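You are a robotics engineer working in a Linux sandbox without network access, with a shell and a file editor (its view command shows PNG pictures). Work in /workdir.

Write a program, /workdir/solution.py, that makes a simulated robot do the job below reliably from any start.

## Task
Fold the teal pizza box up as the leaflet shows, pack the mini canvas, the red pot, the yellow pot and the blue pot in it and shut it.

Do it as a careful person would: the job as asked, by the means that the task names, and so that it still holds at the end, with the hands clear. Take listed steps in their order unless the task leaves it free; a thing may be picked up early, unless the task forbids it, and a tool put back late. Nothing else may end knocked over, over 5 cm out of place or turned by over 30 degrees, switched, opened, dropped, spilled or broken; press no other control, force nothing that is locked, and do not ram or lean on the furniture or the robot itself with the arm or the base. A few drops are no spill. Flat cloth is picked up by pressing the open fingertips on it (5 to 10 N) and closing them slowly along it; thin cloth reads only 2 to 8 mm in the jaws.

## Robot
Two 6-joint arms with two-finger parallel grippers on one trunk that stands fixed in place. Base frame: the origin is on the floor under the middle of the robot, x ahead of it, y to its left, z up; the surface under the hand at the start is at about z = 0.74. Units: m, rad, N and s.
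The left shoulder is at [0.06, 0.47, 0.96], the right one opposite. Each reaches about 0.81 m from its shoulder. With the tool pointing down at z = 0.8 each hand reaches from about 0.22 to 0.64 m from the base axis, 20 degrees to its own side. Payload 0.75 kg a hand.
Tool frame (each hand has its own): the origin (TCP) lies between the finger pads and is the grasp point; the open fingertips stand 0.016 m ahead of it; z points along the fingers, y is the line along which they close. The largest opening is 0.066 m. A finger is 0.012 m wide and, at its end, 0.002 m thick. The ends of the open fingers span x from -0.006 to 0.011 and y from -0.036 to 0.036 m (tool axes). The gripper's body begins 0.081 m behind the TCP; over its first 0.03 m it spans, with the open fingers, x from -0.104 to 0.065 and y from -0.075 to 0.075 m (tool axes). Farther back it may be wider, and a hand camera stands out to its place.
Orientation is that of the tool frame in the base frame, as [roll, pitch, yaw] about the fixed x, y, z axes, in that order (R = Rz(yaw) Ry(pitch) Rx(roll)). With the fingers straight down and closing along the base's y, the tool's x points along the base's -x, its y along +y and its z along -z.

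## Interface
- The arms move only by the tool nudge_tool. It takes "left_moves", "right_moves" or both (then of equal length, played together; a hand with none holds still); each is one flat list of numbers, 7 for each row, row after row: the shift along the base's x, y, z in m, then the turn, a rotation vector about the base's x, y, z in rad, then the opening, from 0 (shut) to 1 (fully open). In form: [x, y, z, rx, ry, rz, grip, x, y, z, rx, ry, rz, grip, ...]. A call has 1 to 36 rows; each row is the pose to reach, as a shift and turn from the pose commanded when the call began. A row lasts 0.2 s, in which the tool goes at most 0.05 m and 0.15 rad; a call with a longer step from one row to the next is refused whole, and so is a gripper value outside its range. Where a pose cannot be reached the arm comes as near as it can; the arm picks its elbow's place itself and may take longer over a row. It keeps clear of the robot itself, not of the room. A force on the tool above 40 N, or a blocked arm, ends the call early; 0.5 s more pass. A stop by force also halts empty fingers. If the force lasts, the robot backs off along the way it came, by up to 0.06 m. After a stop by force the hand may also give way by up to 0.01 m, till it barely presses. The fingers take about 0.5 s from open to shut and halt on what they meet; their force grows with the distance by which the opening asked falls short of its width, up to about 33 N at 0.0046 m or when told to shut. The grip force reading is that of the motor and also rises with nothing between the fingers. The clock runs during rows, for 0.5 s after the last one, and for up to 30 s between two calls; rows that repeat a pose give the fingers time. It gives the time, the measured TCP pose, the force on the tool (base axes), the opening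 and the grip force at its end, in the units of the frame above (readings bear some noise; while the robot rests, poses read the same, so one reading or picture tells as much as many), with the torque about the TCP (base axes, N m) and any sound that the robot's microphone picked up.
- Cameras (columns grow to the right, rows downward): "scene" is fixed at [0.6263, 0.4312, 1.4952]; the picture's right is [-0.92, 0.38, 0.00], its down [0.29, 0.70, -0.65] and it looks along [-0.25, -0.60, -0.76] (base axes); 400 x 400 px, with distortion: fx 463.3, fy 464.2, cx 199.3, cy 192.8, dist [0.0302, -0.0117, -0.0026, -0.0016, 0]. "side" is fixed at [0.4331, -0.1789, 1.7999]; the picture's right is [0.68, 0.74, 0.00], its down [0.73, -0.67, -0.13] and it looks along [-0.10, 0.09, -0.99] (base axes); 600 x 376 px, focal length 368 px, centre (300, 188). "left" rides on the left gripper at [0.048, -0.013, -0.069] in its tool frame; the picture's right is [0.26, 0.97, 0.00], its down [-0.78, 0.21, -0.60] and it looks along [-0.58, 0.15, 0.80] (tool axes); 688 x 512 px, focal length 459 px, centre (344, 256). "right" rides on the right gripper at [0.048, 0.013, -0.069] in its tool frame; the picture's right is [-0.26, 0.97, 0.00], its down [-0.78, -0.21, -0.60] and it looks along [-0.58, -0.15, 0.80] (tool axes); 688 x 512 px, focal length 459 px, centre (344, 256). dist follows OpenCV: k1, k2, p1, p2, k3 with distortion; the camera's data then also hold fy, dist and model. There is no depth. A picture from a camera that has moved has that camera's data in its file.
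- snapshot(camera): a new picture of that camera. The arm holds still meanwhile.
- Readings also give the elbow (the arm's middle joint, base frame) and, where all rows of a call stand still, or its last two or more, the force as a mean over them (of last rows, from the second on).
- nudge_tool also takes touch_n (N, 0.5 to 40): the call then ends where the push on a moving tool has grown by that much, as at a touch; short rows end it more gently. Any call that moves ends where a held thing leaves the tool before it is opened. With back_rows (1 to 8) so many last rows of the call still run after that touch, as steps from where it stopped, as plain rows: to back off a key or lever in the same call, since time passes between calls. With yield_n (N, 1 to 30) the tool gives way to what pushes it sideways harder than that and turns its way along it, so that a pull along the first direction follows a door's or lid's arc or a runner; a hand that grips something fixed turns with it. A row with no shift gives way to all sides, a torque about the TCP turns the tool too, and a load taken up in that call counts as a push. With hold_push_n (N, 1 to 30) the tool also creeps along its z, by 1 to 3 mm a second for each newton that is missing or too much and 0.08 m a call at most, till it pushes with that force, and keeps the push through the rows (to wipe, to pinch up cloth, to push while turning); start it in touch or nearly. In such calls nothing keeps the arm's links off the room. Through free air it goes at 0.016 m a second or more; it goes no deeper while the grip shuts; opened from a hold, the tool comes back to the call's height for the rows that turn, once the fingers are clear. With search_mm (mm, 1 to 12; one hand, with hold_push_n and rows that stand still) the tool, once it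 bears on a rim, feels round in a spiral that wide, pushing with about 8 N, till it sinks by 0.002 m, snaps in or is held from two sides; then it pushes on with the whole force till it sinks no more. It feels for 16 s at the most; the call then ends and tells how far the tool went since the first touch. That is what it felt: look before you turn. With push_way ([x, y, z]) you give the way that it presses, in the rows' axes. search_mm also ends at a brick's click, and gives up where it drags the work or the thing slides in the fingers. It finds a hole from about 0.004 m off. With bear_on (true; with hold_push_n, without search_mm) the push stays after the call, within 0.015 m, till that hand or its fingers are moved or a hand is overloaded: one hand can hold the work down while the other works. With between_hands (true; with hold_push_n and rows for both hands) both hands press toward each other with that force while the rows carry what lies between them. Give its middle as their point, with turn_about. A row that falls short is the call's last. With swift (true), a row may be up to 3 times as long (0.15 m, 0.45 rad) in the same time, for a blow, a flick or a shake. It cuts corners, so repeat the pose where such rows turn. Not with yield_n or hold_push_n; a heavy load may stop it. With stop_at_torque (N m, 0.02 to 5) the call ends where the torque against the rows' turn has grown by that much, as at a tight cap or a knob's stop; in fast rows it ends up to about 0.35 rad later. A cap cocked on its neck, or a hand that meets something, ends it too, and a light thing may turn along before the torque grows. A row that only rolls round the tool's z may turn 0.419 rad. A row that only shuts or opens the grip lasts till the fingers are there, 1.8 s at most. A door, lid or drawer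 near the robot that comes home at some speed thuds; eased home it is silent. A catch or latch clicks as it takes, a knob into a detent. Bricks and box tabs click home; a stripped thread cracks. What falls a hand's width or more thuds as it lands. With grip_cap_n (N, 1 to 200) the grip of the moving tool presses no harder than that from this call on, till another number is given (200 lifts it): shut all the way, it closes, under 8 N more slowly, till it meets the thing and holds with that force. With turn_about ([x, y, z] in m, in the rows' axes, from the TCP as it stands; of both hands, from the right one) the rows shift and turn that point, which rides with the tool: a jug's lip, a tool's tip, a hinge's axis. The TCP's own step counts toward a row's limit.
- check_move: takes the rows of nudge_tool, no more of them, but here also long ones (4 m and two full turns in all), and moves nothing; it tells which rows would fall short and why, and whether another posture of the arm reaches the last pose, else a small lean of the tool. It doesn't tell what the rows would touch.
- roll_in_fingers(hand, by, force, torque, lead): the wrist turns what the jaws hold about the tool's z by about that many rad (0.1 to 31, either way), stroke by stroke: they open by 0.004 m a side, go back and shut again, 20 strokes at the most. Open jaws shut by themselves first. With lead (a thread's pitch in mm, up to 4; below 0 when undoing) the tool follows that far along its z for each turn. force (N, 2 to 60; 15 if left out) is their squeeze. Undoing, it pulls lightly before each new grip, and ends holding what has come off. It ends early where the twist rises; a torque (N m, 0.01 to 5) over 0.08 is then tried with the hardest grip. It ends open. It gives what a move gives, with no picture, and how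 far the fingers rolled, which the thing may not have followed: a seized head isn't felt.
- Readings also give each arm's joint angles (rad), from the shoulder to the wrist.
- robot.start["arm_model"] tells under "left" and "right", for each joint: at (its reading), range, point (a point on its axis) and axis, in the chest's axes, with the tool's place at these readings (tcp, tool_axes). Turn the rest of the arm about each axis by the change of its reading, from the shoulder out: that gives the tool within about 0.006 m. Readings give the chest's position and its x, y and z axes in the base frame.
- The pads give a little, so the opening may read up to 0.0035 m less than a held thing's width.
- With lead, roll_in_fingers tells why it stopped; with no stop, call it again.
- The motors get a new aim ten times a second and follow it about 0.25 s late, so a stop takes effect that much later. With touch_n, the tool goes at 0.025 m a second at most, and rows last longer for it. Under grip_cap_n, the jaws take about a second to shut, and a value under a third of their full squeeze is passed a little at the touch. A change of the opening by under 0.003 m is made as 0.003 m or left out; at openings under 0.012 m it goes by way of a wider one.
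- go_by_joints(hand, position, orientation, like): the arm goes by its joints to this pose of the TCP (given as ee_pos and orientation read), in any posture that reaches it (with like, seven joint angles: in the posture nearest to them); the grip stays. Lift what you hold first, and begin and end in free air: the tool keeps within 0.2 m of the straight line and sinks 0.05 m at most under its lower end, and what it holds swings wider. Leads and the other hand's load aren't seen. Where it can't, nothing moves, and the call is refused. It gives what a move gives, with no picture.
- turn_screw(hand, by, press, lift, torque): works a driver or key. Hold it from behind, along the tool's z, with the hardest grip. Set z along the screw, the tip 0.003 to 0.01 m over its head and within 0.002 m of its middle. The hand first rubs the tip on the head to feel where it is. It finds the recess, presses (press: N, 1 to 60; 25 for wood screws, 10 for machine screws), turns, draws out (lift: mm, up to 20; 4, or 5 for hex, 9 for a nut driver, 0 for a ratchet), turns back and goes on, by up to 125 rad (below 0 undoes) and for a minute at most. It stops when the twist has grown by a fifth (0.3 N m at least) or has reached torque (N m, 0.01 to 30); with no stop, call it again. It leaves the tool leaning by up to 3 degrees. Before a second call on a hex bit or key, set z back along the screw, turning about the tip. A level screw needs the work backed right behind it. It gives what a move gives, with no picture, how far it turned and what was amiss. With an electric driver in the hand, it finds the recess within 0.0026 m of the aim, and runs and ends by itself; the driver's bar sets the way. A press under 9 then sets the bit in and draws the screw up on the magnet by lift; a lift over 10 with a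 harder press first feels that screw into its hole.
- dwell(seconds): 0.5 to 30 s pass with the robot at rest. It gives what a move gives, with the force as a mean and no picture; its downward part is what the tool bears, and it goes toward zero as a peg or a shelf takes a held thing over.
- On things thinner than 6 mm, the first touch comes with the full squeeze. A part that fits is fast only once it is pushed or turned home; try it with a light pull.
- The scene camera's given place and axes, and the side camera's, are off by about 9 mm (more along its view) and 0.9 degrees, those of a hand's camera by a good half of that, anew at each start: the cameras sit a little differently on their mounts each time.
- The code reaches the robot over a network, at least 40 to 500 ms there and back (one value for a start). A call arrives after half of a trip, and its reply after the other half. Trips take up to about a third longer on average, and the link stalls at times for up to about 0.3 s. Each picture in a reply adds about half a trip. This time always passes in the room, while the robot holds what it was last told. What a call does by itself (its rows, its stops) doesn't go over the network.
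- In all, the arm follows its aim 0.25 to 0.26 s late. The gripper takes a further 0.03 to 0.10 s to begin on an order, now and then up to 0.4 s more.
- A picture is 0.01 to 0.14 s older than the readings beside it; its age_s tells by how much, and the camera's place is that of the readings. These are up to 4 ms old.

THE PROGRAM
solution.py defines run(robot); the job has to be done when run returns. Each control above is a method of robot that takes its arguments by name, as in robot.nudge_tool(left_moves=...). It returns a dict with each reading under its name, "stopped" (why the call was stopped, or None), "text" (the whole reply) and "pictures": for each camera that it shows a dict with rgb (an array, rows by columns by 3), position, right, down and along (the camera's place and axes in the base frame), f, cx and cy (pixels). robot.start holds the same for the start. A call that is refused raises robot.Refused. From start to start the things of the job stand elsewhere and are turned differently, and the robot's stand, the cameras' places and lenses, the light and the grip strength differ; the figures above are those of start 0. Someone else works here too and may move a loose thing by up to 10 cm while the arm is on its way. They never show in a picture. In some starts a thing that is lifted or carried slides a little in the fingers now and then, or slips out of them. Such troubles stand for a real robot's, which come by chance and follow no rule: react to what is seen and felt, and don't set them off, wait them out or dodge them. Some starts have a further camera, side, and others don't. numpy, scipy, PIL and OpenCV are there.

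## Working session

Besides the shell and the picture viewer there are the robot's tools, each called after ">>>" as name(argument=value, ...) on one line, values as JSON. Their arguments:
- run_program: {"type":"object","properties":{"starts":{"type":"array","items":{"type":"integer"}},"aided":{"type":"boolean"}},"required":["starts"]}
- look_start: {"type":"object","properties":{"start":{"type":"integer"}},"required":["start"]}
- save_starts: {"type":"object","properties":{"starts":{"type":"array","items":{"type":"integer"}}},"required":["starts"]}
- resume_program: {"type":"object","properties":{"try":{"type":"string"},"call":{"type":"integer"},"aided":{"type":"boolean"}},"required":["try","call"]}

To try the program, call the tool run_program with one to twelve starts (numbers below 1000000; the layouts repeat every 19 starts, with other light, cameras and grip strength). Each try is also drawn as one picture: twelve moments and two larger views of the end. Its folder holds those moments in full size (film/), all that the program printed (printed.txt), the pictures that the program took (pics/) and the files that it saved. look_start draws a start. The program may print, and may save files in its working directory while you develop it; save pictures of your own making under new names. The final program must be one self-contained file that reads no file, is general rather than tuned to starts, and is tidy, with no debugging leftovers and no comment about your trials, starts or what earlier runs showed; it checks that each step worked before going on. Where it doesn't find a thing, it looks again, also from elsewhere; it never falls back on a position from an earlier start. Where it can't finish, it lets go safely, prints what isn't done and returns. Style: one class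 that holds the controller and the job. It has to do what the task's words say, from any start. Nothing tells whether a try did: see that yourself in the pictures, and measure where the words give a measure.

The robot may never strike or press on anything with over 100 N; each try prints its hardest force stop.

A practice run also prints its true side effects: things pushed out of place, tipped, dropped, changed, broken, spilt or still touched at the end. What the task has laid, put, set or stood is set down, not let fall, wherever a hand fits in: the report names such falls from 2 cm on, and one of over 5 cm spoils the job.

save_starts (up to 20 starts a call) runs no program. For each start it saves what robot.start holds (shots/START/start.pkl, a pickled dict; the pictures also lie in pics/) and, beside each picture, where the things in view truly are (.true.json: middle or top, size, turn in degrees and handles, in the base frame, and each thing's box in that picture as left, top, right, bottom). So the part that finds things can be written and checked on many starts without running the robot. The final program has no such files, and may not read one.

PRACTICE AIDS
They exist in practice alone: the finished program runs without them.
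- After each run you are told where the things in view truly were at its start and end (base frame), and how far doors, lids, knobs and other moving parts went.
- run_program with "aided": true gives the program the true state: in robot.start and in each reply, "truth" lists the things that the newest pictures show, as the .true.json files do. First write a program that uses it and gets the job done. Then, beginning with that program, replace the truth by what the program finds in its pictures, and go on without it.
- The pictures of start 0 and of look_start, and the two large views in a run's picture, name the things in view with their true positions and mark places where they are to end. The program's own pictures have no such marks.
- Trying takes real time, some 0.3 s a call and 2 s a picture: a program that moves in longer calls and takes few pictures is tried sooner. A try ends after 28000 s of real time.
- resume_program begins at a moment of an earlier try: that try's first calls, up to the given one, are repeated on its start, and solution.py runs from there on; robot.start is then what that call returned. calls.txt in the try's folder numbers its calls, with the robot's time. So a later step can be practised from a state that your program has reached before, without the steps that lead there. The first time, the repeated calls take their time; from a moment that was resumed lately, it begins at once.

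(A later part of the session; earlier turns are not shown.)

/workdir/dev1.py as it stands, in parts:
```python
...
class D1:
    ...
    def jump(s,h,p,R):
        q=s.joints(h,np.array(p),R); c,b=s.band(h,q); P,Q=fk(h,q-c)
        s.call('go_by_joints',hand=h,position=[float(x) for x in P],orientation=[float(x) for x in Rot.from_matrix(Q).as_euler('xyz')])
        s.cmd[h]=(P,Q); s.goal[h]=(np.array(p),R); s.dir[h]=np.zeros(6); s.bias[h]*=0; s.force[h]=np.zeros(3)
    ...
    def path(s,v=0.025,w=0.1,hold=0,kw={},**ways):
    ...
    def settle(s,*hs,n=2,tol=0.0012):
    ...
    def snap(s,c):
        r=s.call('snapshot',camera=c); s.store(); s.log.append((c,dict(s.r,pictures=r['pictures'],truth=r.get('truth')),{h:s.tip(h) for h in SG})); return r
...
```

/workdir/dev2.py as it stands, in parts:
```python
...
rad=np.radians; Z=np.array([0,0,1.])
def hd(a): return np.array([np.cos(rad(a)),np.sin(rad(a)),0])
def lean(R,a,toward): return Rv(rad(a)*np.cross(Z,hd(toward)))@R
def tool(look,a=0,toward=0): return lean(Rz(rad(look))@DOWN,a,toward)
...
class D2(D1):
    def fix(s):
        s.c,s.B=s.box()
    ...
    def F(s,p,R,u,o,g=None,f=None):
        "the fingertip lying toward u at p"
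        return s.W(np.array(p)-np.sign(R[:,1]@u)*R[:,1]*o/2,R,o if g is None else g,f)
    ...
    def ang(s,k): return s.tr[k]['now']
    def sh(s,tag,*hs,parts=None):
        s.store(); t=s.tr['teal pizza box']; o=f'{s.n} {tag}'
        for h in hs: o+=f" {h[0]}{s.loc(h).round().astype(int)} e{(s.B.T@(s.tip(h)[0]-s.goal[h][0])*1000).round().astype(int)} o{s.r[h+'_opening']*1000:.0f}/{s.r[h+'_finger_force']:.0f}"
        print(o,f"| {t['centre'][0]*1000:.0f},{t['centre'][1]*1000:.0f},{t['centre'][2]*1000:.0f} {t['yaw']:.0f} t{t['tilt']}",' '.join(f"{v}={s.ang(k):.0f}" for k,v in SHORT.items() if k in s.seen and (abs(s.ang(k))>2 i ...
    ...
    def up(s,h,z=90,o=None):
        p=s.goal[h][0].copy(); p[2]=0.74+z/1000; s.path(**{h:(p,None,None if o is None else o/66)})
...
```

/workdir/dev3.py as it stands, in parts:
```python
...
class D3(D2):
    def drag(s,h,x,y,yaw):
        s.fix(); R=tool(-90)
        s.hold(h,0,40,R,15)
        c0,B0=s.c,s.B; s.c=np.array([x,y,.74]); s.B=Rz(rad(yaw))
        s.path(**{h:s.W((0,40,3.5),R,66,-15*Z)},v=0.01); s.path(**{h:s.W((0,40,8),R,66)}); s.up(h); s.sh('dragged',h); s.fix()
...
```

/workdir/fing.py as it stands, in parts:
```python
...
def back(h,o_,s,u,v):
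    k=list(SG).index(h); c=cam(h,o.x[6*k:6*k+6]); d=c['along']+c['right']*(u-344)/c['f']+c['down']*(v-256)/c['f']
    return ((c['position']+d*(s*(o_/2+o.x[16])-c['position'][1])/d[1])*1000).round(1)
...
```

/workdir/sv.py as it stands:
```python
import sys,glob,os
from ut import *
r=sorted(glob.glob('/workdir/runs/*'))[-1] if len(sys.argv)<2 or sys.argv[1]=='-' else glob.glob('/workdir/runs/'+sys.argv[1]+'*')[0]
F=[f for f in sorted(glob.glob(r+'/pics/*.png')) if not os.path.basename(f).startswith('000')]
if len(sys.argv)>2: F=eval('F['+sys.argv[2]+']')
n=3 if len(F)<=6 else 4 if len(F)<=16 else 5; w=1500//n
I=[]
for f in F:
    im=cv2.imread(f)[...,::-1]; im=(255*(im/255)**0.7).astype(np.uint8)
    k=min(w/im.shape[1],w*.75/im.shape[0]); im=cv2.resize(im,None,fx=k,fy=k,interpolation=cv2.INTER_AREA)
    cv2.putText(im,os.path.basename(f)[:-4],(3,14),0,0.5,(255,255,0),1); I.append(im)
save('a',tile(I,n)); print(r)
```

>>> resume_program(try="035_start17", call=8, aided=true)

```text
start 17: the program ran to its end; ended at 174 s after 94 calls; force stops 0; side effects: none; picture: runs/036_start17/film.png
truly, at the start (base frame, m): teal pizza box middle [0.408, -0.032, 0.741], turned 177.0 degrees; mini canvas middle [0.551, 0.341, 0.749], turned -136.0 degrees; teal pizza box inside top [0.408, -0.034, 0.743], turned 177.0 degrees; red pot middle [0.433, 0.311, 0.75], turned -96.0 degrees; yellow pot middle [0.379, 0.222, 0.75], turned -60.0 degrees; blue pot middle [0.285, 0.218, 0.75], turned -122.0 degrees; teal pizza box right side middle [0.296, -0.026, 0.741], turned to 0.0 degrees (shut 90.0, open 0.0); teal pizza box right back ear middle [0.289, -0.142, 0.741], turned to 0.0 degrees (shut 90.0, open 0.0); teal pizza box right front ear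 middle [0.303, 0.091, 0.741], turned to -0.0 degrees (shut 90.0, open 0.0); teal pizza box back wall middle [0.401, -0.15, 0.741], turned to -0.0 degrees (shut 90.0, open 0.0); teal pizza box front wall middle [0.415, 0.085, 0.741], turned to -0.0 degrees (shut 90.0, open 0.0); teal pizza box wall top middle [0.416, 0.113, 0.741], turned to -0.0 degrees (shut 90.0, open 0.0); teal pizza box inner wall middle [0.418, 0.142, 0.741], turned to 0.0 degrees (shut 90.0, open 0.0); teal pizza box right lid wing middle [0.292, -0.259, 0.741], turned to 0.0 degrees (shut 90.0, open 0.0); teal pizza box left side middle [0.52, -0.039, 0.741], turned to 0.0 degrees (shut 90.0, open 0.0); teal pizza box lid middle [0.394, -0.261, 0.741], turned to 0.0 degrees (shut 90.0, open 0.0)
truly, at the end (base frame, m): teal pizza box middle [0.384, -0.043, 0.741], turned 177.0 degrees; mini canvas middle [0.551, 0.341, 0.749], turned -136.0 degrees; teal pizza box inside top [0.384, -0.045, 0.743], turned 177.0 degrees; red pot middle [0.433, 0.311, 0.75], turned -96.0 degrees; yellow pot middle [0.379, 0.222, 0.75], turned -60.0 degrees; blue pot middle [0.285, 0.218, 0.75], turned -122.0 degrees; teal pizza box right side middle [0.272, -0.038, 0.742], turned to 0.6 degrees (shut 90.0, open 0.0); teal pizza box right back ear middle [0.267, -0.155, 0.742], turned to 0.3 degrees (shut 90.0, open 0.0); teal pizza box right front ear middle [0.277, 0.079, 0.742], turned to 0.4 degrees (shut 90.0, open 0.0); teal pizza box back wall middle [0.378, -0.16, 0.741], turned to 0.0 degrees (shut 90.0, open 0.0); teal pizza box front wall middle [0.389, 0.074, 0.742], turned to 0.5 degrees (shut 90.0, open 0.0); teal pizza box wall top middle [0.39, 0.103, 0.742], turned to -0.1 degrees (shut 90.0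, open 0.0); teal pizza box right lid wing middle [0.271, -0.271, 0.742], turned to 0.1 degrees (shut 90.0, open 0.0); teal pizza box left side middle [0.495, -0.048, 0.748], turned to 14.3 degrees (shut 90.0, open 0.0); teal pizza box inner wall middle [0.392, 0.131, 0.742], turned to -0.0 degrees (shut 90.0, open 0.0); teal pizza box lid middle [0.373, -0.272, 0.741], turned to -0.0 degrees (shut 90.0, open 0.0)
truly, parts that move: teal pizza box right side turns from 90 (shut) to 0 (open) degrees: 0 at the start, 0 to 14 on the way, 0.6 at the end; teal pizza box right back ear turns from 90 (shut) to 0 (open) degrees: 0 at the start, 0 to 0.3 on the way, 0.3 at the end; teal pizza box right front ear turns from 90 (shut) to 0 (open) degrees: -0 at the start, -0 to 0.4 on the way, 0.4 at the end; teal pizza box back wall turns from 90 (shut) to 0 (open) degrees: -0 at the start, -0 to 0.2 on the way, 0 at the end; teal pizza box front wall turns from 90 (shut) to 0 (open) degrees: -0 at the start, -0 to 0.8 on the way, 0.5 at the end; teal pizza box wall top turns from 90 (shut) to 0 (open) degrees: -0 at the start, -0.1 to -0 on the way, -0.1 at the end; teal pizza box inner wall turns from 90 (shut) to 0 (open) degrees: 0 at the start, 0 to 0 on the way, -0 at the end; teal pizza box right lid wing turns from 90 (shut) to 0 (open) degrees: 0 at the start, 0 to 0.2 on the way, 0.1 at the end
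0.2 [ 0.391 -0.04 ]
grip:2.6/o58.7/g9/z0.1 up15:18.5/o57.9/g9/z0.4 back:4.9/o61.9/g1/z-0.1 [ 0.391 -0.04 ]
grip:5.3/o58.2/g9/z0.2 up19:23.0/o57.3/g9/z0.4 back:7.3/o64.6/g0/z-0.2 [ 0.391 -0.04 ]
grip:7.5/o57.8/g9/z0.2 up25:28.8/o56.2/g9/z0.1 back:10.4/o65.9/g0/z-0.1 [ 0.39 -0.04]
grip:10.4/o56.8/g9/z-0.0 up35:36.9/o51.8/g8/z0.2 back:15.2/o64.6/g0/z-0.0 [ 0.387 -0.04 ]
grip:15.1/o49.0/g3/z-0.1 up46:44.3/o45.8/g8/z0.2 back:16.0/o64.8/g0/z-0.2 [ 0.384 -0.039]
grip:16.3/o48.0/g12/z-0.0 wig:19.3/o44.5/g14/z-0.7 wig:19.7/o43.5/g16/z-0.8 wig:20.7/o42.2/g15/z-0.7 wig:20.9/o41.9/g14/z-0.8 wig:21.1/o41.8/g15/z-0.8 wig:21.4/o41.6/g15/z-0.8 wig:21.4/o41.4/g14/z-0.8 wig:21.5/o41.3/g15/z-0.7 wig:21.7/o41.1/g14/z-0.7 wig:21.8/o41.0/g15/z-0.7 wig:21.9/o40.6/g14/z-0.8 wig:22.3/o40.5/g14/z-0.8 48 
done r[-126   44   86] e[ 0  1 -4] o64/0 | 379,-44,741 177 t0 Ls=14
!! None ["right hand out of reach, approached as far as the arm can: row 8 (row 8: the arm would meet the robot's body; short by 0.003 m and 0.0 rad)"]
53 press r[113  28   4] e[ 1 -2  0] o64/0 | 379,-44,741 177 t0 Ls=14
!! None ["right hand out of reach, approached as far as the arm can: row 1 (row 1: the arm would meet the robot's body; short by 0.004 m and 0.017 rad)"]
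!! None ["right hand out of reach, approached as far as the arm can: row 1 (row 1: the arm would meet the robot's body; short by 0.003 m and 0.017 rad)"]
r0 -8.8 
grip:0.3/o55.0/g9/z-0.2 up9:0.1/o48.5/g0/z-0.0 back:0.2/o63.7/g0/z-0.1 [ 0.381 -0.043]
grip:0.2/o55.2/g9/z-0.2 up9:0.1/o45.8/g0/z0.0 back:0.2/o63.8/g0/z-0.0 [ 0.381 -0.043]
grip:0.2/o55.4/g9/z0.1 up9:0.2/o48.2/g0/z0.0 back:0.2/o64.2/g0/z-0.0 [ 0.382 -0.043]
grip:0.3/o55.2/g8/z0.1 up9:0.1/o46.1/g0/z-0.0 back:0.2/o64.2/g1/z-0.0 [ 0.382 -0.042]
grip:0.2/o55.4/g9/z0.0 up9:9.3/o54.6/g9/z-0.1 back:0.2/o64.6/g1/z0.2 [ 0.383 -0.042]
grip:0.2/o55.4/g9/z0.0 up12:0.3/o46.2/g0/z-0.1 back:0.3/o64.6/g1/z0.1 [ 0.383 -0.042]
grip:0.3/o55.4/g9/z0.0 up9:1.3/o46.6/g0/z0.1 back:1.3/o64.6/g0/z0.1 [ 0.383 -0.042]
grip:1.4/o55.4/g10/z-0.0 up9:11.4/o54.9/g8/z-0.1 back:1.0/o65.3/g1/z0.2 [ 0.383 -0.042]
grip:1.0/o55.4/g9/z-0.0 up12:14.0/o54.7/g9/z-0.1 back:0.9/o63.2/g0/z0.0 [ 0.384 -0.042]
grip:1.0/o53.1/g11/z0.0 up15:0.1/o45.0/g0/z-0.2 back:0.2/o64.3/g0/z-0.0 [ 0.384 -0.042]
grip:0.2/o53.1/g11/z0.0 up9:0.1/o43.7/g0/z-0.0 back:0.2/o64.0/g1/z-0.1 [ 0.384 -0.042]
grip:0.2/o53.1/g11/z0.1 up9:0.6/o44.2/g0/z0.1 back:0.6/o64.6/g1/z0.0 [ 0.384 -0.042]102 
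done r[112  30  91] e[-6 -1  1] o65/0 | 384,-43,741 177 t0 Ls=14
```

```bash
cd /workdir
cat > dev4.py <<'E'
from dev3 import *
class D4(D3):
    def ratchet(s,h,out,hinge,L,along,look,name,tops=(9,12,14,18,26,46),a0=7,F=20,tilt=0,jump=True,last=46,tries=14,v=0):
        u=hd(out); t=np.cross(Z,u); R0=lean(tool(look),tilt,out+90); a=hinge-a0; o=min(66,L+a0+7); r0=9
        def P(r,o,g=None,f=F,z=4.5,y=0):
            R=Rz(rad(y))@lean(R0,r,out+180); Fv=-f*Z; arm=-np.sign(R[:,1]@u)*R[:,1]*o/2000+R[:,2]*0.014
            return s.F(u*a+t*along+Z*z,R,-u,o,None if g is None else max(g,0),np.r_[Fv,np.clip((r-r0-1.5)/4,0,1)*np.cross(arm,Fv)])
        T=lambda: (s.B.T@s.r[h+'_torque'])@t
        O=lambda: s.r[h+'_opening']*1000; G=lambda: s.r[h+'_finger_force']
        say=lambda x: print(f"{x}:{s.ang(name):.0f}/o{O():.0f}/g{G():.0f}",end=' ')
        arc=lambda r1,r2,*a,**k: [P(x,*a,**k) for x in np.linspace(r1,r2,int(abs(r2-r1)/5)+2)[1:]]
        go=lambda x,**k: s.path(**{h:x},**k)
        r=-1.5
        if jump: s.jump(h,*P(r,o,z=70)[:2])
        go(P(r,o,f=0,z=12)); s.settle(h)
        go([P(r,o,f=2,z=5),P(r,o)],v=0.006); s.sh('press',h)
        while T()<0 and r<4: r+=1.5; go(P(r,o))
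        while T()>-0.15 and r>-9: r-=0.7; go(P(r,o))
        r0=r+0.4; print(f'r0 {r0:.1f}',end=' '); k=0; th=0; done=False; w0=None
        for n in range(tries):
            r=r0+(1.2 if th>3 else 0); w=a0+L*np.cos(rad(th))+1.5
            go([P(r,o),P(r,w,w-9)],hold=2,kw=dict(grip_cap_n=10 if th<15 else 15))
            for i in range(3):
                if G()>6: break
                w=O(); go(P(r,w-3,w-9),hold=2)
            say('\ngrip'); w=O()
            if th<12 and k>0 and w-L*np.cos(rad(th))<a0-4:
                d=a0-1-(w-L*np.cos(rad(th))); go([P(r,w,o),P(r,o),P(r,o,f=0,z=8)]); a-=d; go([P(r,o,f=0,z=8),P(r,o,f=2,z=5),P(r,o)]); print(f'shift {d:.1f}',end=''); continue
            if th>24:
                for i in range(10):
                    go([P(r,w-1,w-9,y=7),P(r,w-3,w-12,y=-7),P(r,w-4,w-12)],w=.14); say('wig'); gain=w-O(); w=O()
                    if w<8 or gain<2.5: break
                if w<8: done=True; break
            top=tops[min(k,len(tops)-1)]; w2=w-a0*(1-np.cos(rad(top)))
            go([P(r+top*x,w+(w2-w)*x*x,w-9+(w2-w)*x*x) for x in np.linspace(0,1,int(top/5)+2)[1:]],w=0.08); say(f'up{top}')
            if G()>3 or O()<w-12 and th>24:
                rest=max(th,0.57*(th+top*1.1-12)); rb=r+rest-th+2.5; th=rest; k+=1; w=O()
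                go(arc(r+top,rb,w,w-9)+[P(rb,x,f=12) for x in np.linspace(w,o,4)[1:]]+arc(rb,r0+1,o))
            else:
                k=max(k-1,0); th=max(0,th-2)
                go([P(r+top,w,o,f=12),P(r+top,w,o,f=12)]+arc(r+top,r+8,w,o,f=12)+[P(r+8,o)]+arc(r+8,r0+1,o))
            say('back')
        w=o
        if done:
            r0=-5; a=hinge-1.4; w=3
            go(arc(1,last,w,0,f=6)); say('top'); go(arc(last,0,w,0,f=4)); w=45
        go(P(0,w,f=0,z=9)); s.up(h); s.sh('\ndone',h)
E
cat > solution.py <<'E'
import sys; sys.path.insert(0,'/workdir')
from dev4 import *
def run(robot):
    s=D4(robot); s.fix()
    s.jump('left',np.array([.3,.3,.95]),ori(0))
    s.ratchet('right',0,86.5,51.3,30,-90,'right side')
    s.drag('right',.38,-.035,180)
    s.ratchet('right',180,86.5,51.3,-50,-90,'left side')
E
```

```text
(no output)
```

>>> run_program(starts=[17], aided=true)

```text
start 17: the program ran to its end; ended at 157 s after 85 calls; force stops 0; side effects: none; picture: runs/037_start17/film.png
truly, at the start (base frame, m): teal pizza box middle [0.408, -0.032, 0.741], turned 177.0 degrees; mini canvas middle [0.551, 0.341, 0.749], turned -136.0 degrees; teal pizza box inside top [0.408, -0.034, 0.743], turned 177.0 degrees; red pot middle [0.433, 0.311, 0.75], turned -96.0 degrees; yellow pot middle [0.379, 0.222, 0.75], turned -60.0 degrees; blue pot middle [0.285, 0.218, 0.75], turned -122.0 degrees; teal pizza box right side middle [0.296, -0.026, 0.741], turned to 0.0 degrees (shut 90.0, open 0.0); teal pizza box right back ear middle [0.289, -0.142, 0.741], turned to 0.0 degrees (shut 90.0, open 0.0); teal pizza box right front ear middle [0.303, 0.091, 0.741], turned to -0.0 degrees (shut 90.0, open 0.0); teal pizza box back wall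 middle [0.401, -0.15, 0.741], turned to -0.0 degrees (shut 90.0, open 0.0); teal pizza box front wall middle [0.415, 0.085, 0.741], turned to -0.0 degrees (shut 90.0, open 0.0); teal pizza box wall top middle [0.416, 0.113, 0.741], turned to -0.0 degrees (shut 90.0, open 0.0); teal pizza box inner wall middle [0.418, 0.142, 0.741], turned to 0.0 degrees (shut 90.0, open 0.0); teal pizza box right lid wing middle [0.292, -0.259, 0.741], turned to 0.0 degrees (shut 90.0, open 0.0); teal pizza box left side middle [0.52, -0.039, 0.741], turned to 0.0 degrees (shut 90.0, open 0.0); teal pizza box lid middle [0.394, -0.261, 0.741], turned to 0.0 degrees (shut 90.0, open 0.0)
truly, at the end (base frame, m): teal pizza box middle [0.388, -0.036, 0.742], turned 177.0 degrees; mini canvas middle [0.551, 0.341, 0.749], turned -136.0 degrees; teal pizza box inside top [0.388, -0.038, 0.743], turned 177.0 degrees; red pot middle [0.433, 0.311, 0.75], turned -96.0 degrees; yellow pot middle [0.379, 0.222, 0.75], turned -60.0 degrees; blue pot middle [0.285, 0.218, 0.75], turned -122.0 degrees; teal pizza box left side middle [0.485, -0.041, 0.765], turned to 64.8 degrees (shut 90.0, open 0.0); teal pizza box left back ear middle [0.48, -0.158, 0.764], turned to -0.9 degrees (shut 90.0, open 0.0); teal pizza box back wall middle [0.382, -0.154, 0.742], turned to -0.1 degrees (shut 90.0, open 0.0); teal pizza box left front ear middle [0.491, 0.076, 0.765], turned to 0.2 degrees (shut 90.0, open 0.0); teal pizza box left lid wing middle [0.478, -0.274, 0.742], turned to 1.1 degrees (shut 90.0, open 0.0); teal pizza box front wall middle [0.394, 0.081, 0.742], turned to 0.5 degrees (shut 90.0, open 0.0); teal pizza box right side middle [0.29, -0.032, 0.764], turned to 63.2 degrees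 (shut 90.0, open 0.0); teal pizza box right back ear middle [0.284, -0.148, 0.764], turned to 0.1 degrees (shut 90.0, open 0.0); teal pizza box wall top middle [0.395, 0.11, 0.742], turned to -0.0 degrees (shut 90.0, open 0.0); teal pizza box lid middle [0.377, -0.265, 0.741], turned to 0.1 degrees (shut 90.0, open 0.0)
truly, parts that move: teal pizza box right side turns from 90 (shut) to 0 (open) degrees: 0 at the start, 0 to 121.8 on the way, 63.2 at the end; teal pizza box right back ear turns from 90 (shut) to 0 (open) degrees: 0 at the start, 0 to 0.1 on the way, 0.1 at the end; teal pizza box right front ear turns from 90 (shut) to 0 (open) degrees: -0 at the start, -0 to -0 on the way, -0 at the end; teal pizza box back wall turns from 90 (shut) to 0 (open) degrees: -0 at the start, -0.9 to 1.1 on the way, -0.1 at the end; teal pizza box front wall turns from 90 (shut) to 0 (open) degrees: -0 at the start, -0 to 0.6 on the way, 0.5 at the end; teal pizza box wall top turns from 90 (shut) to 0 (open) degrees: -0 at the start, -0 to -0 on the way, -0 at the end; teal pizza box inner wall turns from 90 (shut) to 0 (open) degrees: 0 at the start, 0 to 0 on the way, -0 at the end; teal pizza box right lid wing turns from 90 (shut) to 0 (open) degrees: 0 at the start, 0 to 0.1 on the way, 0.1 at the end
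6 press r[113  32   4] e[1 2 0] o66/0 | 408,-32,741 177 t0 
r0 -3.2 
grip:0/o57/g8 up9:10/o56/g9 back:1/o65/g0 
grip:1/o57/g9 up12:14/o56/g9 back:1/o66/g0 
grip:1/o57/g9 up14:16/o56/g9 back:2/o66/g0 
grip:2/o57/g8 up18:21/o56/g8 back:7/o66/g0 
grip:7/o56/g8 up26:33/o54/g9 back:12/o65/g0 
grip:12/o53/g10 up46:56/o49/g9 back:26/o66/g1 
grip:25/o43/g13 wig:37/o37/g13 wig:54/o26/g4 !! stopped in row 4 (right hand): the held thing left the tool; the commanded pose is now the measured one []
wig:71/o13/g3 wig:87/o2/g14 top:122/o4/g18 39 
done r[107  28  99] e[-3 -6  9] o45/0 | 410,-28,741 177 t0 Rs=64
43 hold r[ 1 43  4] e[1 2 0] o66/0 | 410,-27,741 177 t0 Rs=64
[-5.2, -7.4, 18.6] [-0.11, -0.68, -0.03]
46 dragged r[ 7 38 88] e[ 1  0 -2] o66/0 | 388,-37,742 178 t0 Rs=64
49 press r[-110   52    2] e[ 2  2 -2] o66/0 | 388,-37,741 178 t0 Rs=64
r0 -1.8 
grip:2/o61/g8 up9:12/o61/g8 back:1/o66/g0 
grip:1/o61/g8 up12:16/o61/g8 back:2/o66/g0 
grip:3/o61/g9 up14:19/o60/g8 back:5/o66/g0 
grip:5/o61/g8 up18:26/o60/g9 back:9/o66/g0 
grip:9/o60/g8 up26:36/o53/g6 back:16/o66/g0 
grip:16/o49/g8 up46:59/o45/g8 back:23/o66/g1 
grip:24/o44/g14 wig:27/o41/g15 wig:32/o39/g14 !! stopped in row 20 (right hand): the held thing left the tool; the commanded pose is now the measured one []
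up46:95/o27/g0 back:50/o65/g0 
grip:66/o17/g1 wig:80/o6/g1 top:125/o3/g17 85 
done r[-111   44   98] e[-3 -5  8] o45/0 | 388,-36,742 177 t0 Rs=63 Ls=65
```

```bash
cd /workdir; cat > dev5.py <<'E'
from dev4 import *
class D5(D4):
    def hold(s,h,x,y,R,push=20,high=90,jump=True):
        z=4.5+4.8*abs(R[2,0])
        if jump: s.jump(h,*s.W((x,y,high),R)[:2])
        else: s.path(**{h:s.W((x,y,high),R,66)})
        s.path(**{h:s.W((x,y,12),R,66)}); s.settle(h,n=1)
        s.path(**{h:[s.W((x,y,z),R,66,-2*Z),s.W((x,y,z-1),R,66,-push*Z)]},v=0.006); s.sh('hold',h)
    def unhold(s,h,z=90):
        p=s.goal[h][0].copy(); s.path(**{h:[(p+Z*.004,),(np.r_[p[:2],.74+z/1000],)]})
    def under(s,x=55):
        h='right'; R=tool(-90)
        s.path(right=[s.W((98,-20,95),R,50)]); s.path(right=s.W((98,-20,25),R,50)); s.settle(h,n=1)
        s.path(right=[s.W((94,-20,25),R,25),s.W((88,-20,25),R,0)],hold=4,kw=dict(grip_cap_n=18)); s.sh('clamp',h)
        L=tool(0,58,270); P=lambda y,z:s.F((x,y,z),L,hd(270),66)
        s.jump('left',*P(-240,70)[:2]); s.path(left=P(-230,7),kw=dict(grip_cap_n=200)); s.settle('left'); s.sh('pre','left')
        s.path(right=s.W((88,-20,50),R,0)); s.sh('lift',h); print(s.tr['inner wall'])
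        s.path(left=P(-182,6)); s.sh('under','left'); s.snap('scene')
        s.path(right=[s.W((88,-20,32),R,0),s.W((94,-20,32),R,50),s.W((94,-20,32),R,50),s.W((94,-20,100),R,50)]); s.sh('down',h); print(s.tr['inner wall'])
    def front1(s,x=55):
        P=lambda r,a,l,xx=x:s.F((xx,-91.5-r*np.cos(rad(a)),1.4+r*np.sin(rad(a))),tool(0,l,270),hd(270),66)
        for r,a,l in((88,15,58),(75,30,58),(60,45,58),(48,65,52),(44,85,48),(44,100,45)):
            s.path(left=P(r,a,l),v=.012); s.sh(f'a{a}','left',parts='Rs Ls Rfe Lfe fw top iw')
        s.snap('scene')
        s.path(left=[P(44,80,48),P(48,55,52),P(60,35,58),P(130,20,58)]); s.sh('rest','left')
    def front2(s,x=0,way=((-175,60,50,40),(-140,62,50,40),(-110,76,45,50),(-80,80,35,60),(-62,70,20,60),(-58,55,5,60),(-64,36,0,42),(-72,27,0,24),(-79,22,0,14),(-83,20,0,8))):
        for y,z,l,o in way:
            s.path(left=s.F((x,y,z),tool(0,l,270),hd(90),o),v=.012); s.sh(f'{y},{z}','left',parts='Rs Ls Rfe Lfe fw top iw')
E
cat > solution.py <<'E'
import sys; sys.path.insert(0,'/workdir')
from dev5 import *
def run(robot):
    s=D5(robot,(37,85)); s.fix()
    s.hold('right',0,120,tool(-90,30,90))
    s.ear('left',1,-1,-90,'',top=135); s.ear('left',-1,-1,90,'',top=135)
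    s.path(left=s.W((0,-230,120),None,66)); s.unhold('right'); s.fix(); s.snap('scene')
    s.under()
    s.fix(); s.hold('right',0,55,tool(-90,30,90),jump=False); s.fix()
    s.front1()
E
```

```text
(no output)
```

>>> resume_program(try="037_start17", call=85, aided=true)

```text
start 17: the program ran to its end; ended at 235 s after 46 calls; force stops 0; side effects: kit box is still touched; picture: runs/038_start17/film.png
truly, at the start (base frame, m): teal pizza box middle [0.408, -0.032, 0.741], turned 177.0 degrees; mini canvas middle [0.551, 0.341, 0.749], turned -136.0 degrees; teal pizza box inside top [0.408, -0.034, 0.743], turned 177.0 degrees; red pot middle [0.433, 0.311, 0.75], turned -96.0 degrees; yellow pot middle [0.379, 0.222, 0.75], turned -60.0 degrees; blue pot middle [0.285, 0.218, 0.75], turned -122.0 degrees; teal pizza box right side middle [0.296, -0.026, 0.741], turned to 0.0 degrees (shut 90.0, open 0.0); teal pizza box right back ear middle [0.289, -0.142, 0.741], turned to 0.0 degrees (shut 90.0, open 0.0); teal pizza box right front ear middle [0.303, 0.091, 0.741], turned to -0.0 degrees (shut 90.0, open 0.0); teal pizza box back wall middle [0.401, -0.15, 0.741], turned to -0.0 degrees (shut 90.0, open 0.0); teal pizza box front wall middle [0.415, 0.085, 0.741], turned to -0.0 degrees (shut 90.0, open 0.0); teal pizza box wall top middle [0.416, 0.113, 0.741], turned to -0.0 degrees (shut 90.0, open 0.0); teal pizza box inner wall middle [0.418, 0.142, 0.741], turned to 0.0 degrees (shut 90.0, open 0.0); teal pizza box right lid wing middle [0.292, -0.259, 0.741], turned to 0.0 degrees (shut 90.0, open 0.0); teal pizza box left side middle [0.52, -0.039, 0.741], turned to 0.0 degrees (shut 90.0, open 0.0); teal pizza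 box lid middle [0.394, -0.261, 0.741], turned to 0.0 degrees (shut 90.0, open 0.0)
truly, at the end (base frame, m): teal pizza box middle [0.397, -0.036, 0.741], turned 176.0 degrees; mini canvas middle [0.551, 0.341, 0.749], turned -136.0 degrees; teal pizza box inside top [0.397, -0.038, 0.743], turned 176.0 degrees; red pot middle [0.433, 0.311, 0.75], turned -96.0 degrees; yellow pot middle [0.387, 0.206, 0.75], turned -32.0 degrees; blue pot middle [0.285, 0.218, 0.75], turned -122.0 degrees; teal pizza box back wall middle [0.389, -0.153, 0.741], turned to 0.2 degrees (shut 90.0, open 0.0); teal pizza box inner wall middle [0.406, 0.111, 0.803], turned to 1.1 degrees (shut 90.0, open 0.0); teal pizza box wall top middle [0.405, 0.092, 0.782], turned to 0.6 degrees (shut 90.0, open 0.0); teal pizza box left side middle [0.496, -0.042, 0.763], turned to 58.9 degrees (shut 90.0, open 0.0); teal pizza box right side middle [0.297, -0.029, 0.763], turned to 58.7 degrees (shut 90.0, open 0.0); teal pizza box left back ear middle [0.489, -0.159, 0.763], turned to -0.9 degrees (shut 90.0, open 0.0); teal pizza box right back ear middle [0.29, -0.146, 0.763], turned to 0.1 degrees (shut 90.0, open 0.0); teal pizza box right front ear middle [0.327, 0.068, 0.777], turned to 67.8 degrees (shut 90.0, open 0.0); teal pizza box front wall middle [0.404, 0.073, 0.76], turned to 47.3 degrees (shut 90.0, open 0.0); teal pizza box left front ear middle [0.48, 0.058, 0.777], turned to 67.3 degrees (shut 90.0, open 0.0)
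truly, parts that move: teal pizza box right side turns from 90 (shut) to 0 (open) degrees: 0 at the start, 0 to 121.8 on the way, 58.7 at the end; teal pizza box right back ear turns from 90 (shut) to 0 (open) degrees: 0 at the start, 0 to 0.1 on the way, 0.1 at the end; teal pizza box right front ear turns from 90 (shut) to 0 (open) degrees: -0 at the start, -0 to 134.3 on the way, 67.8 at the end; teal pizza box back wall turns from 90 (shut) to 0 (open) degrees: -0 at the start, -0.9 to 1.6 on the way, 0.2 at the end; teal pizza box front wall turns from 90 (shut) to 0 (open) degrees: -0 at the start, -0 to 99.5 on the way, 47.3 at the end; teal pizza box wall top turns from 90 (shut) to 0 (open) degrees: -0 at the start, -0 to 6.7 on the way, 0.6 at the end; teal pizza box inner wall turns from 90 (shut) to 0 (open) degrees: 0 at the start, 0 to 5.5 on the way, 1.1 at the end; teal pizza box right lid wing turns from 90 (shut) to 0 (open) degrees: 0 at the start, 0 to 0.8 on the way, 0.8 at the end
89 hold r[  0 119   6] e[ 0 -1  1] o66/0 | 388,-36,741 177 t0 Rs=63 Ls=65
93 ear l[  88 -123   31] e[2 1 1] o15/1 | 388,-36,741 177 t0 Rs=71 Rfe=10
94 ear l[ 61 -60  32] e[0 2 2] o2/14 | 388,-36,741 177 t0 Rs=87 Rfe=134
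97 ear l[  52 -100   99] e[ 0  0 -1] o30/0 | 388,-36,741 177 t0 Rs=64 Rfe=68
101 ear l[ -88 -125   32] e[-2  0  2] o3/8 | 388,-36,741 177 t0 Ls=87
102 ear l[-62 -61  32] e[-1  2  2] o2/12 | 388,-36,741 177 t0 Ls=89 Rfe=68 Lfe=133
105 ear l[-52 -99  98] e[ 0  1 -2] o30/0 | 388,-36,741 177 t0 Ls=65 Rfe=68 Lfe=67
112 clamp r[ 87 -18  26] e[-3  0  1] o2/29 | 390,-35,742 177 t0 Rs=89 Ls=65 Rfe=68 Lfe=67
115 pre l[  57 -209   35] e[0 1 0] o66/0 | 390,-35,742 177 t0 Rs=89 Ls=65 Rfe=68 Lfe=67
116 lift r[ 86 -18  47] e[-2  2 -3] o2/18 | 388,-37,754 177 t6 Rs=83 Ls=65 Rfe=68 Lfe=67
{'name': 'teal pizza box inner wall', 'centre': [0.397, 0.137, 0.754], 'handles': [[0.398, 0.154, 0.754]], 'moves': 'turns', 'axis': [0.99, -0.05, -0.11], 'pivot': [0.396, 0.112, 0.754], 'now': -0.0, 'shut_open': [90.0, 0.0]}
117 under l[  57 -165   35] e[2 0 1] o66/0 | 388,-37,754 177 t7 Rs=83 Ls=65 Rfe=68 Lfe=67
119 down r[104 -16  98] e[ 1  0 -2] o50/0 | 397,-34,747 177 t3 Rs=64 Ls=64 Rfe=68 Lfe=67
{'name': 'teal pizza box inner wall', 'centre': [0.407, 0.14, 0.759], 'handles': [[0.409, 0.157, 0.76]], 'moves': 'turns', 'axis': [1.0, -0.06, 0.0], 'pivot': [0.406, 0.115, 0.756], 'now': 0.2, 'shut_open': [90.0, 0.0]}
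123 hold r[-1 53  6] e[ 0 -1  0] o65/0 | 397,-35,741 176 t0 Rs=64 Ls=64 Rfe=68 Lfe=67 fw=7 top=3 iw=3
124 a15 l[  58 -159   50] e[ 3  0 -2] o66/1 | 397,-35,741 176 t0 Rs=64 Ls=64 Rfe=68 Lfe=67 fw=12 top=6 iw=5
125 a30 l[  53 -144   64] e[-2 -5 -3] o66/2 | 397,-35,741 176 t0 Rs=64 Ls=64 Rfe=68 Lfe=67 fw=24 top=7 iw=6
126 a45 l[  51 -122   70] e[-4 -5 -2] o66/1 | 397,-35,741 176 t0 Rs=64 Ls=64 Rfe=68 Lfe=67 fw=41 top=4 iw=2
127 a65 l[ 51 -93  81] e[-4 -1 10] o65/0 | 397,-36,741 176 t0 Rs=60 Ls=60 Rfe=78 Lfe=78 fw=70 top=2 iw=1
128 a85 l[ 51 -74  76] e[-4  0  7] o65/0 | 397,-36,741 176 t0 Rs=60 Ls=60 Rfe=88 Lfe=88 fw=87 top=1 iw=1
129 a100 l[ 51 -62  74] e[-4 -1  6] o65/0 | 397,-36,741 176 t0 Rs=59 Ls=59 Rfe=110 Lfe=110 fw=100 top=1 iw=1
131 rest l[  55 -197   74] e[0 1 0] o66/0 | 397,-36,741 176 t0 Rs=59 Ls=59 Rfe=68 Lfe=67 fw=47
```

```bash
cd /workdir; python3 sv.py 038; cat > solution.py <<'E'
import sys; sys.path.insert(0,'/workdir')
from dev5 import *
def run(robot):
    s=D5(robot,(38,131)); s.fix()
    s.path(left=s.F((0,-200,55),tool(0,50,270),hd(90),40))
    s.front2(way=((-175,55,50,40),(-140,62,50,40),(-110,76,45,50),(-80,80,35,60),(-62,70,20,60),(-58,55,5,60))); s.snap('scene')
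    s.front2(way=((-64,36,0,42),(-72,27,0,24),(-79,22,0,14),(-83,20,0,8))); s.snap('scene')
    s.path(left=s.F((0,-75,20),tool(0),hd(90),30),hold=2); s.sh('open','left'); s.up('left',100); s.sh('up','left'); s.snap('scene'); s.snap('right')
E
```

```text
/workdir/runs/038_start17
```

View /workdir/v/a.png

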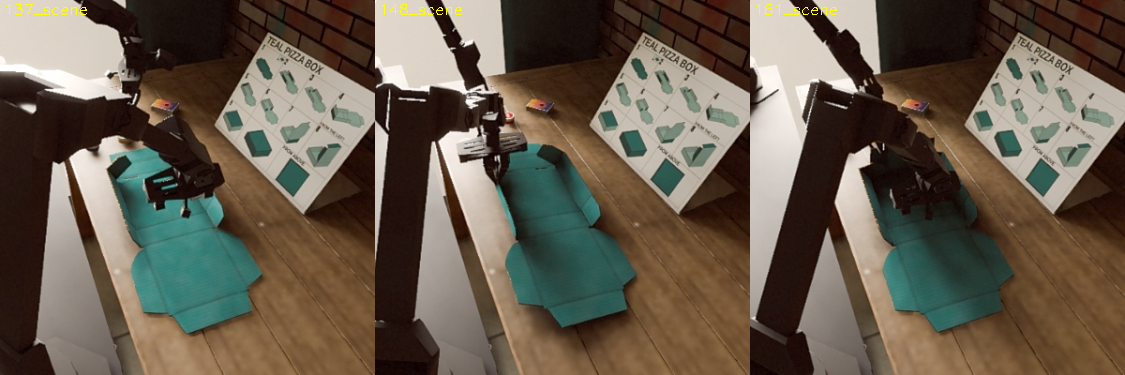

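>>> resume_program(try="038_start17", call=131, aided=true)

```text
start 17: the program crashed; ended at 240 s after 4 calls; force stops 0; side effects: kit box is still touched; kit box inner is still touched; picture: runs/039_start17/film.png
truly, at the start (base frame, m): teal pizza box middle [0.408, -0.032, 0.741], turned 177.0 degrees; mini canvas middle [0.551, 0.341, 0.749], turned -136.0 degrees; teal pizza box inside top [0.408, -0.034, 0.743], turned 177.0 degrees; red pot middle [0.433, 0.311, 0.75], turned -96.0 degrees; yellow pot middle [0.379, 0.222, 0.75], turned -60.0 degrees; blue pot middle [0.285, 0.218, 0.75], turned -122.0 degrees; teal pizza box right side middle [0.296, -0.026, 0.741], turned to 0.0 degrees (shut 90.0, open 0.0); teal pizza box right back ear middle [0.289, -0.142, 0.741], turned to 0.0 degrees (shut 90.0, open 0.0); teal pizza box right front ear middle [0.303, 0.091, 0.741], turned to -0.0 degrees (shut 90.0, open 0.0); teal pizza box back wall middle [0.401, -0.15, 0.741], turned to -0.0 degrees (shut 90.0, open 0.0); teal pizza box front wall middle [0.415, 0.085, 0.741], turned to -0.0 degrees (shut 90.0, open 0.0); teal pizza box wall top middle [0.416, 0.113, 0.741], turned to -0.0 degrees (shut 90.0, open 0.0); teal pizza box inner wall middle [0.418, 0.142, 0.741], turned to 0.0 degrees (shut 90.0, open 0.0); teal pizza box right lid wing middle [0.292, -0.259, 0.741], turned to 0.0 degrees (shut 90.0, open 0.0); teal pizza box left side middle [0.52, -0.039, 0.741], turned to 0.0 degrees (shut 90.0, open 0.0); teal pizza box lid middle [0.394, -0.261, 0.741], turned to 0.0 degrees (shut 90.0, open 0.0)
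truly, at the end (base frame, m): teal pizza box middle [0.397, -0.036, 0.741], turned 176.0 degrees; mini canvas middle [0.551, 0.341, 0.749], turned -136.0 degrees; teal pizza box inside top [0.397, -0.038, 0.743], turned 176.0 degrees; red pot middle [0.433, 0.311, 0.75], turned -96.0 degrees; yellow pot middle [0.387, 0.206, 0.75], turned -32.0 degrees; blue pot middle [0.285, 0.218, 0.75], turned -122.0 degrees; teal pizza box inner wall middle [0.404, 0.073, 0.823], turned to 1.6 degrees (shut 90.0, open 0.0); teal pizza box wall top middle [0.404, 0.068, 0.795], turned to 2.1 degrees (shut 90.0, open 0.0); teal pizza box front wall middle [0.403, 0.062, 0.766], turned to 76.2 degrees (shut 90.0, open 0.0); teal pizza box back wall middle [0.389, -0.153, 0.741], turned to 0.2 degrees (shut 90.0, open 0.0); teal pizza box right front ear middle [0.328, 0.061, 0.778], turned to 81.7 degrees (shut 90.0, open 0.0); teal pizza box left front ear middle [0.478, 0.051, 0.778], turned to 81.7 degrees (shut 90.0, open 0.0); teal pizza box left side middle [0.496, -0.042, 0.763], turned to 58.6 degrees (shut 90.0, open 0.0); teal pizza box right side middle [0.297, -0.029, 0.763], turned to 58.5 degrees (shut 90.0, open 0.0); teal pizza box left back ear middle [0.489, -0.159, 0.763], turned to -0.9 degrees (shut 90.0, open 0.0); teal pizza box right back ear middle [0.29, -0.146, 0.763], turned to 0.1 degrees (shut 90.0, open 0.0)
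truly, parts that move: teal pizza box right side turns from 90 (shut) to 0 (open) degrees: 0 at the start, 0 to 89.1 on the way, 58.5 at the end; teal pizza box right back ear turns from 90 (shut) to 0 (open) degrees: 0 at the start, 0 to 0.1 on the way, 0.1 at the end; teal pizza box right front ear turns from 90 (shut) to 0 (open) degrees: -0 at the start, -0 to 134.3 on the way, 81.7 at the end; teal pizza box back wall turns from 90 (shut) to 0 (open) degrees: -0 at the start, -0.2 to 1.6 on the way, 0.2 at the end; teal pizza box front wall turns from 90 (shut) to 0 (open) degrees: -0 at the start, -0 to 99.5 on the way, 76.2 at the end; teal pizza box wall top turns from 90 (shut) to 0 (open) degrees: -0 at the start, -0 to 2.1 on the way, 2.1 at the end; teal pizza box inner wall turns from 90 (shut) to 0 (open) degrees: 0 at the start, 0 to 5.5 on the way, 1.6 at the end; teal pizza box right lid wing turns from 90 (shut) to 0 (open) degrees: 0 at the start, 0 to 0.8 on the way, 0.8 at the end
133 -175,55 l[   0 -187   41] e[0 1 2] o40/0 | 397,-36,741 176 t0 Rs=59 Ls=59 Rfe=68 Lfe=67 fw=47 iw=1
134 -140,62 l[   0 -154   47] e[ 0 -1  0] o40/0 | 397,-36,741 176 t0 Rs=59 Ls=59 Rfe=68 Lfe=68 fw=55 iw=1
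135 -110,76 l[  -1 -130   56] e[-1 -2 -3] o50/0 | 397,-36,741 176 t0 Rs=58 Ls=59 Rfe=82 Lfe=82 fw=76 iw=2
Traceback (most recent call last):
  File "solution.py", line 6, in run
    s.front2(way=((-175,55,50,40),(-140,62,50,40),(-110,76,45,50),(-80,80,35,60),(-62,70,20,60),(-58,55,5,60))); s.snap('scene')
    ~~~~~~~~^^^^^^^^^^^^^^^^^^^^^^^^^^^^^^^^^^^^^^^^^^^^^^^^^^^^^^^^^^^^^^^^^^^^^^^^^^^^^^^^^^^^^^^^^^^^^^^^^^^
  File "/workdir/dev5.py", line 28, in front2
    s.path(left=s.F((x,y,z),tool(0,l,270),hd(90),o),v=.012); s.sh(f'{y},{z}','left',parts='Rs Ls Rfe Lfe fw top iw')
    ~~~~~~^^^^^^^^^^^^^^^^^^^^^^^^^^^^^^^^^^^^^^^^^^^^^^^^^
  File "/workdir/dev1.py", line 72, in path
    q=s.joints(h,p0+(p-p0)*i/n,Rv(r*i/n)@R0); d=np.clip(s.dir[h]+(q-q0)/0.001,-1,1)
  File "/workdir/dev1.py", line 30, in joints
    q=q-x[:6]; assert (q>LO).all() and (q<HI).all(),('limit',h,p,q)
                      ^^^^^^^^^^^^^^^^^^^^^^^^^^^^^
AssertionError: ('limit', 'left', array([0.4043, 0.0683, 0.8028]), array([0.6486, 0.5838, 1.704 , 0.9395, 0.6521, 3.081 ]))
```

```bash
cd /workdir; cat > chk.py <<'E'
from dev2 import *
np.set_printoptions(precision=2,suppress=True,linewidth=170)
def Q(h,p,R,c=(.39,-.035),yaw=180):
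    B=Rz(rad(yaw)); q=ik(h,np.array([*c,.74])+B@np.array(p)/1000,B@R)
    return None if q is None else q
if __name__=='__main__':
  for look in (0,180):
    for x,y,z,l in((55,-210,35,58),(55,-140,64,58),(55,-62,74,45),(0,-187,41,50),(0,-130,56,45),(0,-105,63,35),(0,-90,60,20),(0,-88,20,0)):
        print(look,x,y,z,l,Q('left',(x,y,z),tool(look,l,270)))
E
python3 chk.py
```

```text
0 55 -210 35 58 [0.43 0.62 2.25 1.82 0.92 1.88]
0 55 -140 64 58 [0.62 0.56 2.14 1.88 0.81 2.07]
0 55 -62 74 45 [0.83 0.57 1.86 1.42 0.5  2.74]
0 0 -187 41 50 [0.46 0.61 2.01 1.55 0.76 2.27]
0 0 -130 56 45 [0.62 0.6  1.87 1.37 0.63 2.6 ]
0 0 -105 63 35 [0.71 0.6  1.73 0.91 0.58 3.13]
0 0 -90 60 20 [ 0.81  0.67  1.51  0.36  0.74 -2.57]
0 0 -88 20 0 [ 0.9   0.88  1.2  -0.    1.07 -2.24]
180 55 -210 35 58 [ 0.43  0.62  2.25  1.82  0.92 -1.26]
180 55 -140 64 58 [ 0.62  0.56  2.14  1.88  0.81 -1.08]
180 55 -62 74 45 [ 0.83  0.57  1.86  1.42  0.5  -0.4 ]
180 0 -187 41 50 [ 0.46  0.61  2.01  1.55  0.76 -0.87]
180 0 -130 56 45 [ 0.62  0.6   1.87  1.37  0.63 -0.54]
180 0 -105 63 35 [ 0.71  0.6   1.73  0.91  0.58 -0.01]
180 0 -90 60 20 [0.81 0.67 1.51 0.36 0.74 0.57]
180 0 -88 20 0 [ 0.9   0.88  1.2  -0.    1.07  0.9 ]
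```

```bash
cd /workdir; sed -i 's/tool(0,/tool(180,/g' dev5.py; cat > solution.py <<'E'
import sys; sys.path.insert(0,'/workdir')
from dev5 import *
def run(robot):
    s=D5(robot,(38,131)); s.fix()
    s.path(left=s.W((30,-240,120))); s.jump('left',*s.W((0,-240,120),tool(180,50,270))[:2])
    s.path(left=s.F((0,-200,55),tool(180,50,270),hd(90),40))
    s.front2(way=((-175,55,50,40),(-140,62,50,40),(-110,76,45,50),(-80,80,35,60),(-62,70,20,60),(-58,55,5,60))); s.snap('scene')
    s.front2(way=((-64,36,0,42),(-72,27,0,24),(-79,22,0,14),(-83,20,0,8))); s.snap('scene')
    s.path(left=s.F((0,-75,20),tool(180),hd(90),30),hold=2); s.sh('open','left'); s.up('left',100); s.sh('up','left'); s.snap('scene'); s.snap('right')
E
```

```text
(no output)
```

>>> resume_program(try="038_start17", call=131, aided=true)

```text
start 17: the program ran to its end; ended at 255 s after 19 calls; force stops 0; side effects: kit box is still touched; kit box roll is still touched; kit box inner is still touched; picture: runs/040_start17/film.png
truly, at the start (base frame, m): teal pizza box middle [0.408, -0.032, 0.741], turned 177.0 degrees; mini canvas middle [0.551, 0.341, 0.749], turned -136.0 degrees; teal pizza box inside top [0.408, -0.034, 0.743], turned 177.0 degrees; red pot middle [0.433, 0.311, 0.75], turned -96.0 degrees; yellow pot middle [0.379, 0.222, 0.75], turned -60.0 degrees; blue pot middle [0.285, 0.218, 0.75], turned -122.0 degrees; teal pizza box right side middle [0.296, -0.026, 0.741], turned to 0.0 degrees (shut 90.0, open 0.0); teal pizza box right back ear middle [0.289, -0.142, 0.741], turned to 0.0 degrees (shut 90.0, open 0.0); teal pizza box right front ear middle [0.303, 0.091, 0.741], turned to -0.0 degrees (shut 90.0, open 0.0); teal pizza box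 back wall middle [0.401, -0.15, 0.741], turned to -0.0 degrees (shut 90.0, open 0.0); teal pizza box front wall middle [0.415, 0.085, 0.741], turned to -0.0 degrees (shut 90.0, open 0.0); teal pizza box wall top middle [0.416, 0.113, 0.741], turned to -0.0 degrees (shut 90.0, open 0.0); teal pizza box inner wall middle [0.418, 0.142, 0.741], turned to 0.0 degrees (shut 90.0, open 0.0); teal pizza box right lid wing middle [0.292, -0.259, 0.741], turned to 0.0 degrees (shut 90.0, open 0.0); teal pizza box left side middle [0.52, -0.039, 0.741], turned to 0.0 degrees (shut 90.0, open 0.0); teal pizza box lid middle [0.394, -0.261, 0.741], turned to 0.0 degrees (shut 90.0, open 0.0)
truly, at the end (base frame, m): teal pizza box middle [0.394, -0.035, 0.751], turned 178.0 degrees; mini canvas middle [0.551, 0.341, 0.749], turned -136.0 degrees; teal pizza box inside top [0.394, -0.036, 0.752], turned 178.0 degrees; yellow pot middle [0.387, 0.206, 0.75], turned -32.0 degrees; blue pot middle [0.285, 0.218, 0.75], turned -122.0 degrees; teal pizza box wall top middle [0.397, 0.049, 0.813], turned to 19.6 degrees (shut 90.0, open 0.0); teal pizza box inner wall middle [0.397, 0.035, 0.838], turned to 2.3 degrees (shut 90.0, open 0.0); teal pizza box front wall middle [0.397, 0.053, 0.785], turned to 91.7 degrees (shut 90.0, open 0.0); teal pizza box back wall middle [0.389, -0.151, 0.742], turned to 5.1 degrees (shut 90.0, open 0.0); teal pizza box left front ear middle [0.479, 0.042, 0.797], turned to 98.7 degrees (shut 90.0, open 0.0); teal pizza box right front ear middle [0.315, 0.049, 0.797], turned to 98.7 degrees (shut 90.0, open 0.0); teal pizza box left side middle [0.497, -0.041, 0.77], turned to 48.4 degrees (shut 90.0, open 0.0); teal pizza box right side middle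 [0.29, -0.032, 0.77], turned to 48.3 degrees (shut 90.0, open 0.0); teal pizza box left back ear middle [0.491, -0.157, 0.759], turned to 2.1 degrees (shut 90.0, open 0.0); teal pizza box right back ear middle [0.286, -0.148, 0.759], turned to 2.1 degrees (shut 90.0, open 0.0); teal pizza box lid middle [0.384, -0.263, 0.742], turned to 0.4 degrees (shut 90.0, open 0.0)
truly, parts that move: teal pizza box right side turns from 90 (shut) to 0 (open) degrees: 0 at the start, 0 to 58.7 on the way, 48.3 at the end; teal pizza box right back ear turns from 90 (shut) to 0 (open) degrees: 0 at the start, 0 to 2.1 on the way, 2.1 at the end; teal pizza box right front ear turns from 90 (shut) to 0 (open) degrees: -0 at the start, -0 to 160 on the way, 98.7 at the end; teal pizza box back wall turns from 90 (shut) to 0 (open) degrees: -0 at the start, -0 to 5.1 on the way, 5.1 at the end; teal pizza box front wall turns from 90 (shut) to 0 (open) degrees: -0 at the start, -0 to 124.5 on the way, 91.7 at the end; teal pizza box wall top turns from 90 (shut) to 0 (open) degrees: -0 at the start, -2.7 to 19.6 on the way, 19.6 at the end; teal pizza box inner wall turns from 90 (shut) to 0 (open) degrees: 0 at the start, 0 to 11 on the way, 2.3 at the end; teal pizza box right lid wing turns from 90 (shut) to 0 (open) degrees: 0 at the start, 0 to 0 on the way, 0 at the end
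135 -175,55 l[   1 -188   40] e[1 0 0] o40/0 | 397,-36,741 176 t0 Rs=59 Ls=59 Rfe=68 Lfe=67 fw=47 top=0 iw=1
136 -140,62 l[   0 -152   47] e[0 1 1] o40/0 | 397,-36,741 176 t0 Rs=59 Ls=59 Rfe=69 Lfe=69 fw=56 top=1 iw=1
137 -110,76 l[   0 -130   56] e[ 0 -2 -2] o50/0 | 397,-36,741 176 t0 Rs=58 Ls=59 Rfe=81 Lfe=81 fw=76 top=2 iw=2
138 -80,80 l[  -2 -108   61] e[-2 -3 -1] o59/0 | 397,-36,741 176 t0 Rs=58 Ls=59 Rfe=102 Lfe=102 fw=96 top=4 iw=3
139 -62,70 l[ -4 -95  63] e[-4 -5  3] o59/0 | 397,-36,741 176 t0 Rs=58 Ls=58 Rfe=122 Lfe=122 fw=104 top=13 iw=9
140 -58,55 l[ -5 -85  64] e[-5  3 11] o60/0 | 397,-36,741 176 t0 Rs=56 Ls=56 Rfe=149 Lfe=149 fw=113 top=15 iw=11
142 -64,36 l[ -8 -86  53] e[-8 -1 17] o41/0 | 397,-36,741 176 t0 Rs=53 Ls=53 Rfe=159 Lfe=158 fw=118 top=7 iw=1
143 -72,27 l[ -8 -74  50] e[-8 10 23] o24/0 | 397,-36,741 176 t0 Rs=47 Ls=47 Rfe=160 Lfe=159 fw=122 top=5 iw=1
144 -79,22 l[ -8 -69  50] e[-8 17 28] o15/2 | 397,-36,741 176 t0 Rs=45 Ls=45 Rfe=156 Lfe=156 fw=123 top=3 iw=1
145 -83,20 l[ -7 -68  49] e[-7 19 29] o9/3 | 397,-36,741 176 t0 Rs=43 Ls=43 Rfe=150 Lfe=150 fw=122 top=-3 iw=1
147 open l[ -7 -77  47] e[-7 13 27] o31/0 | 397,-36,741 176 t0 Rs=41 Ls=41 Rfe=153 Lfe=153 fw=124
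148 up l[ -9 -99  76] e[ -3 -10 -24] o30/0 | 394,-35,751 178 t5 Rs=48 Ls=48 Rfe=99 Lfe=99 Rbe=2 Lbe=2 fw=92 top=19 iw=2 bw=5
```

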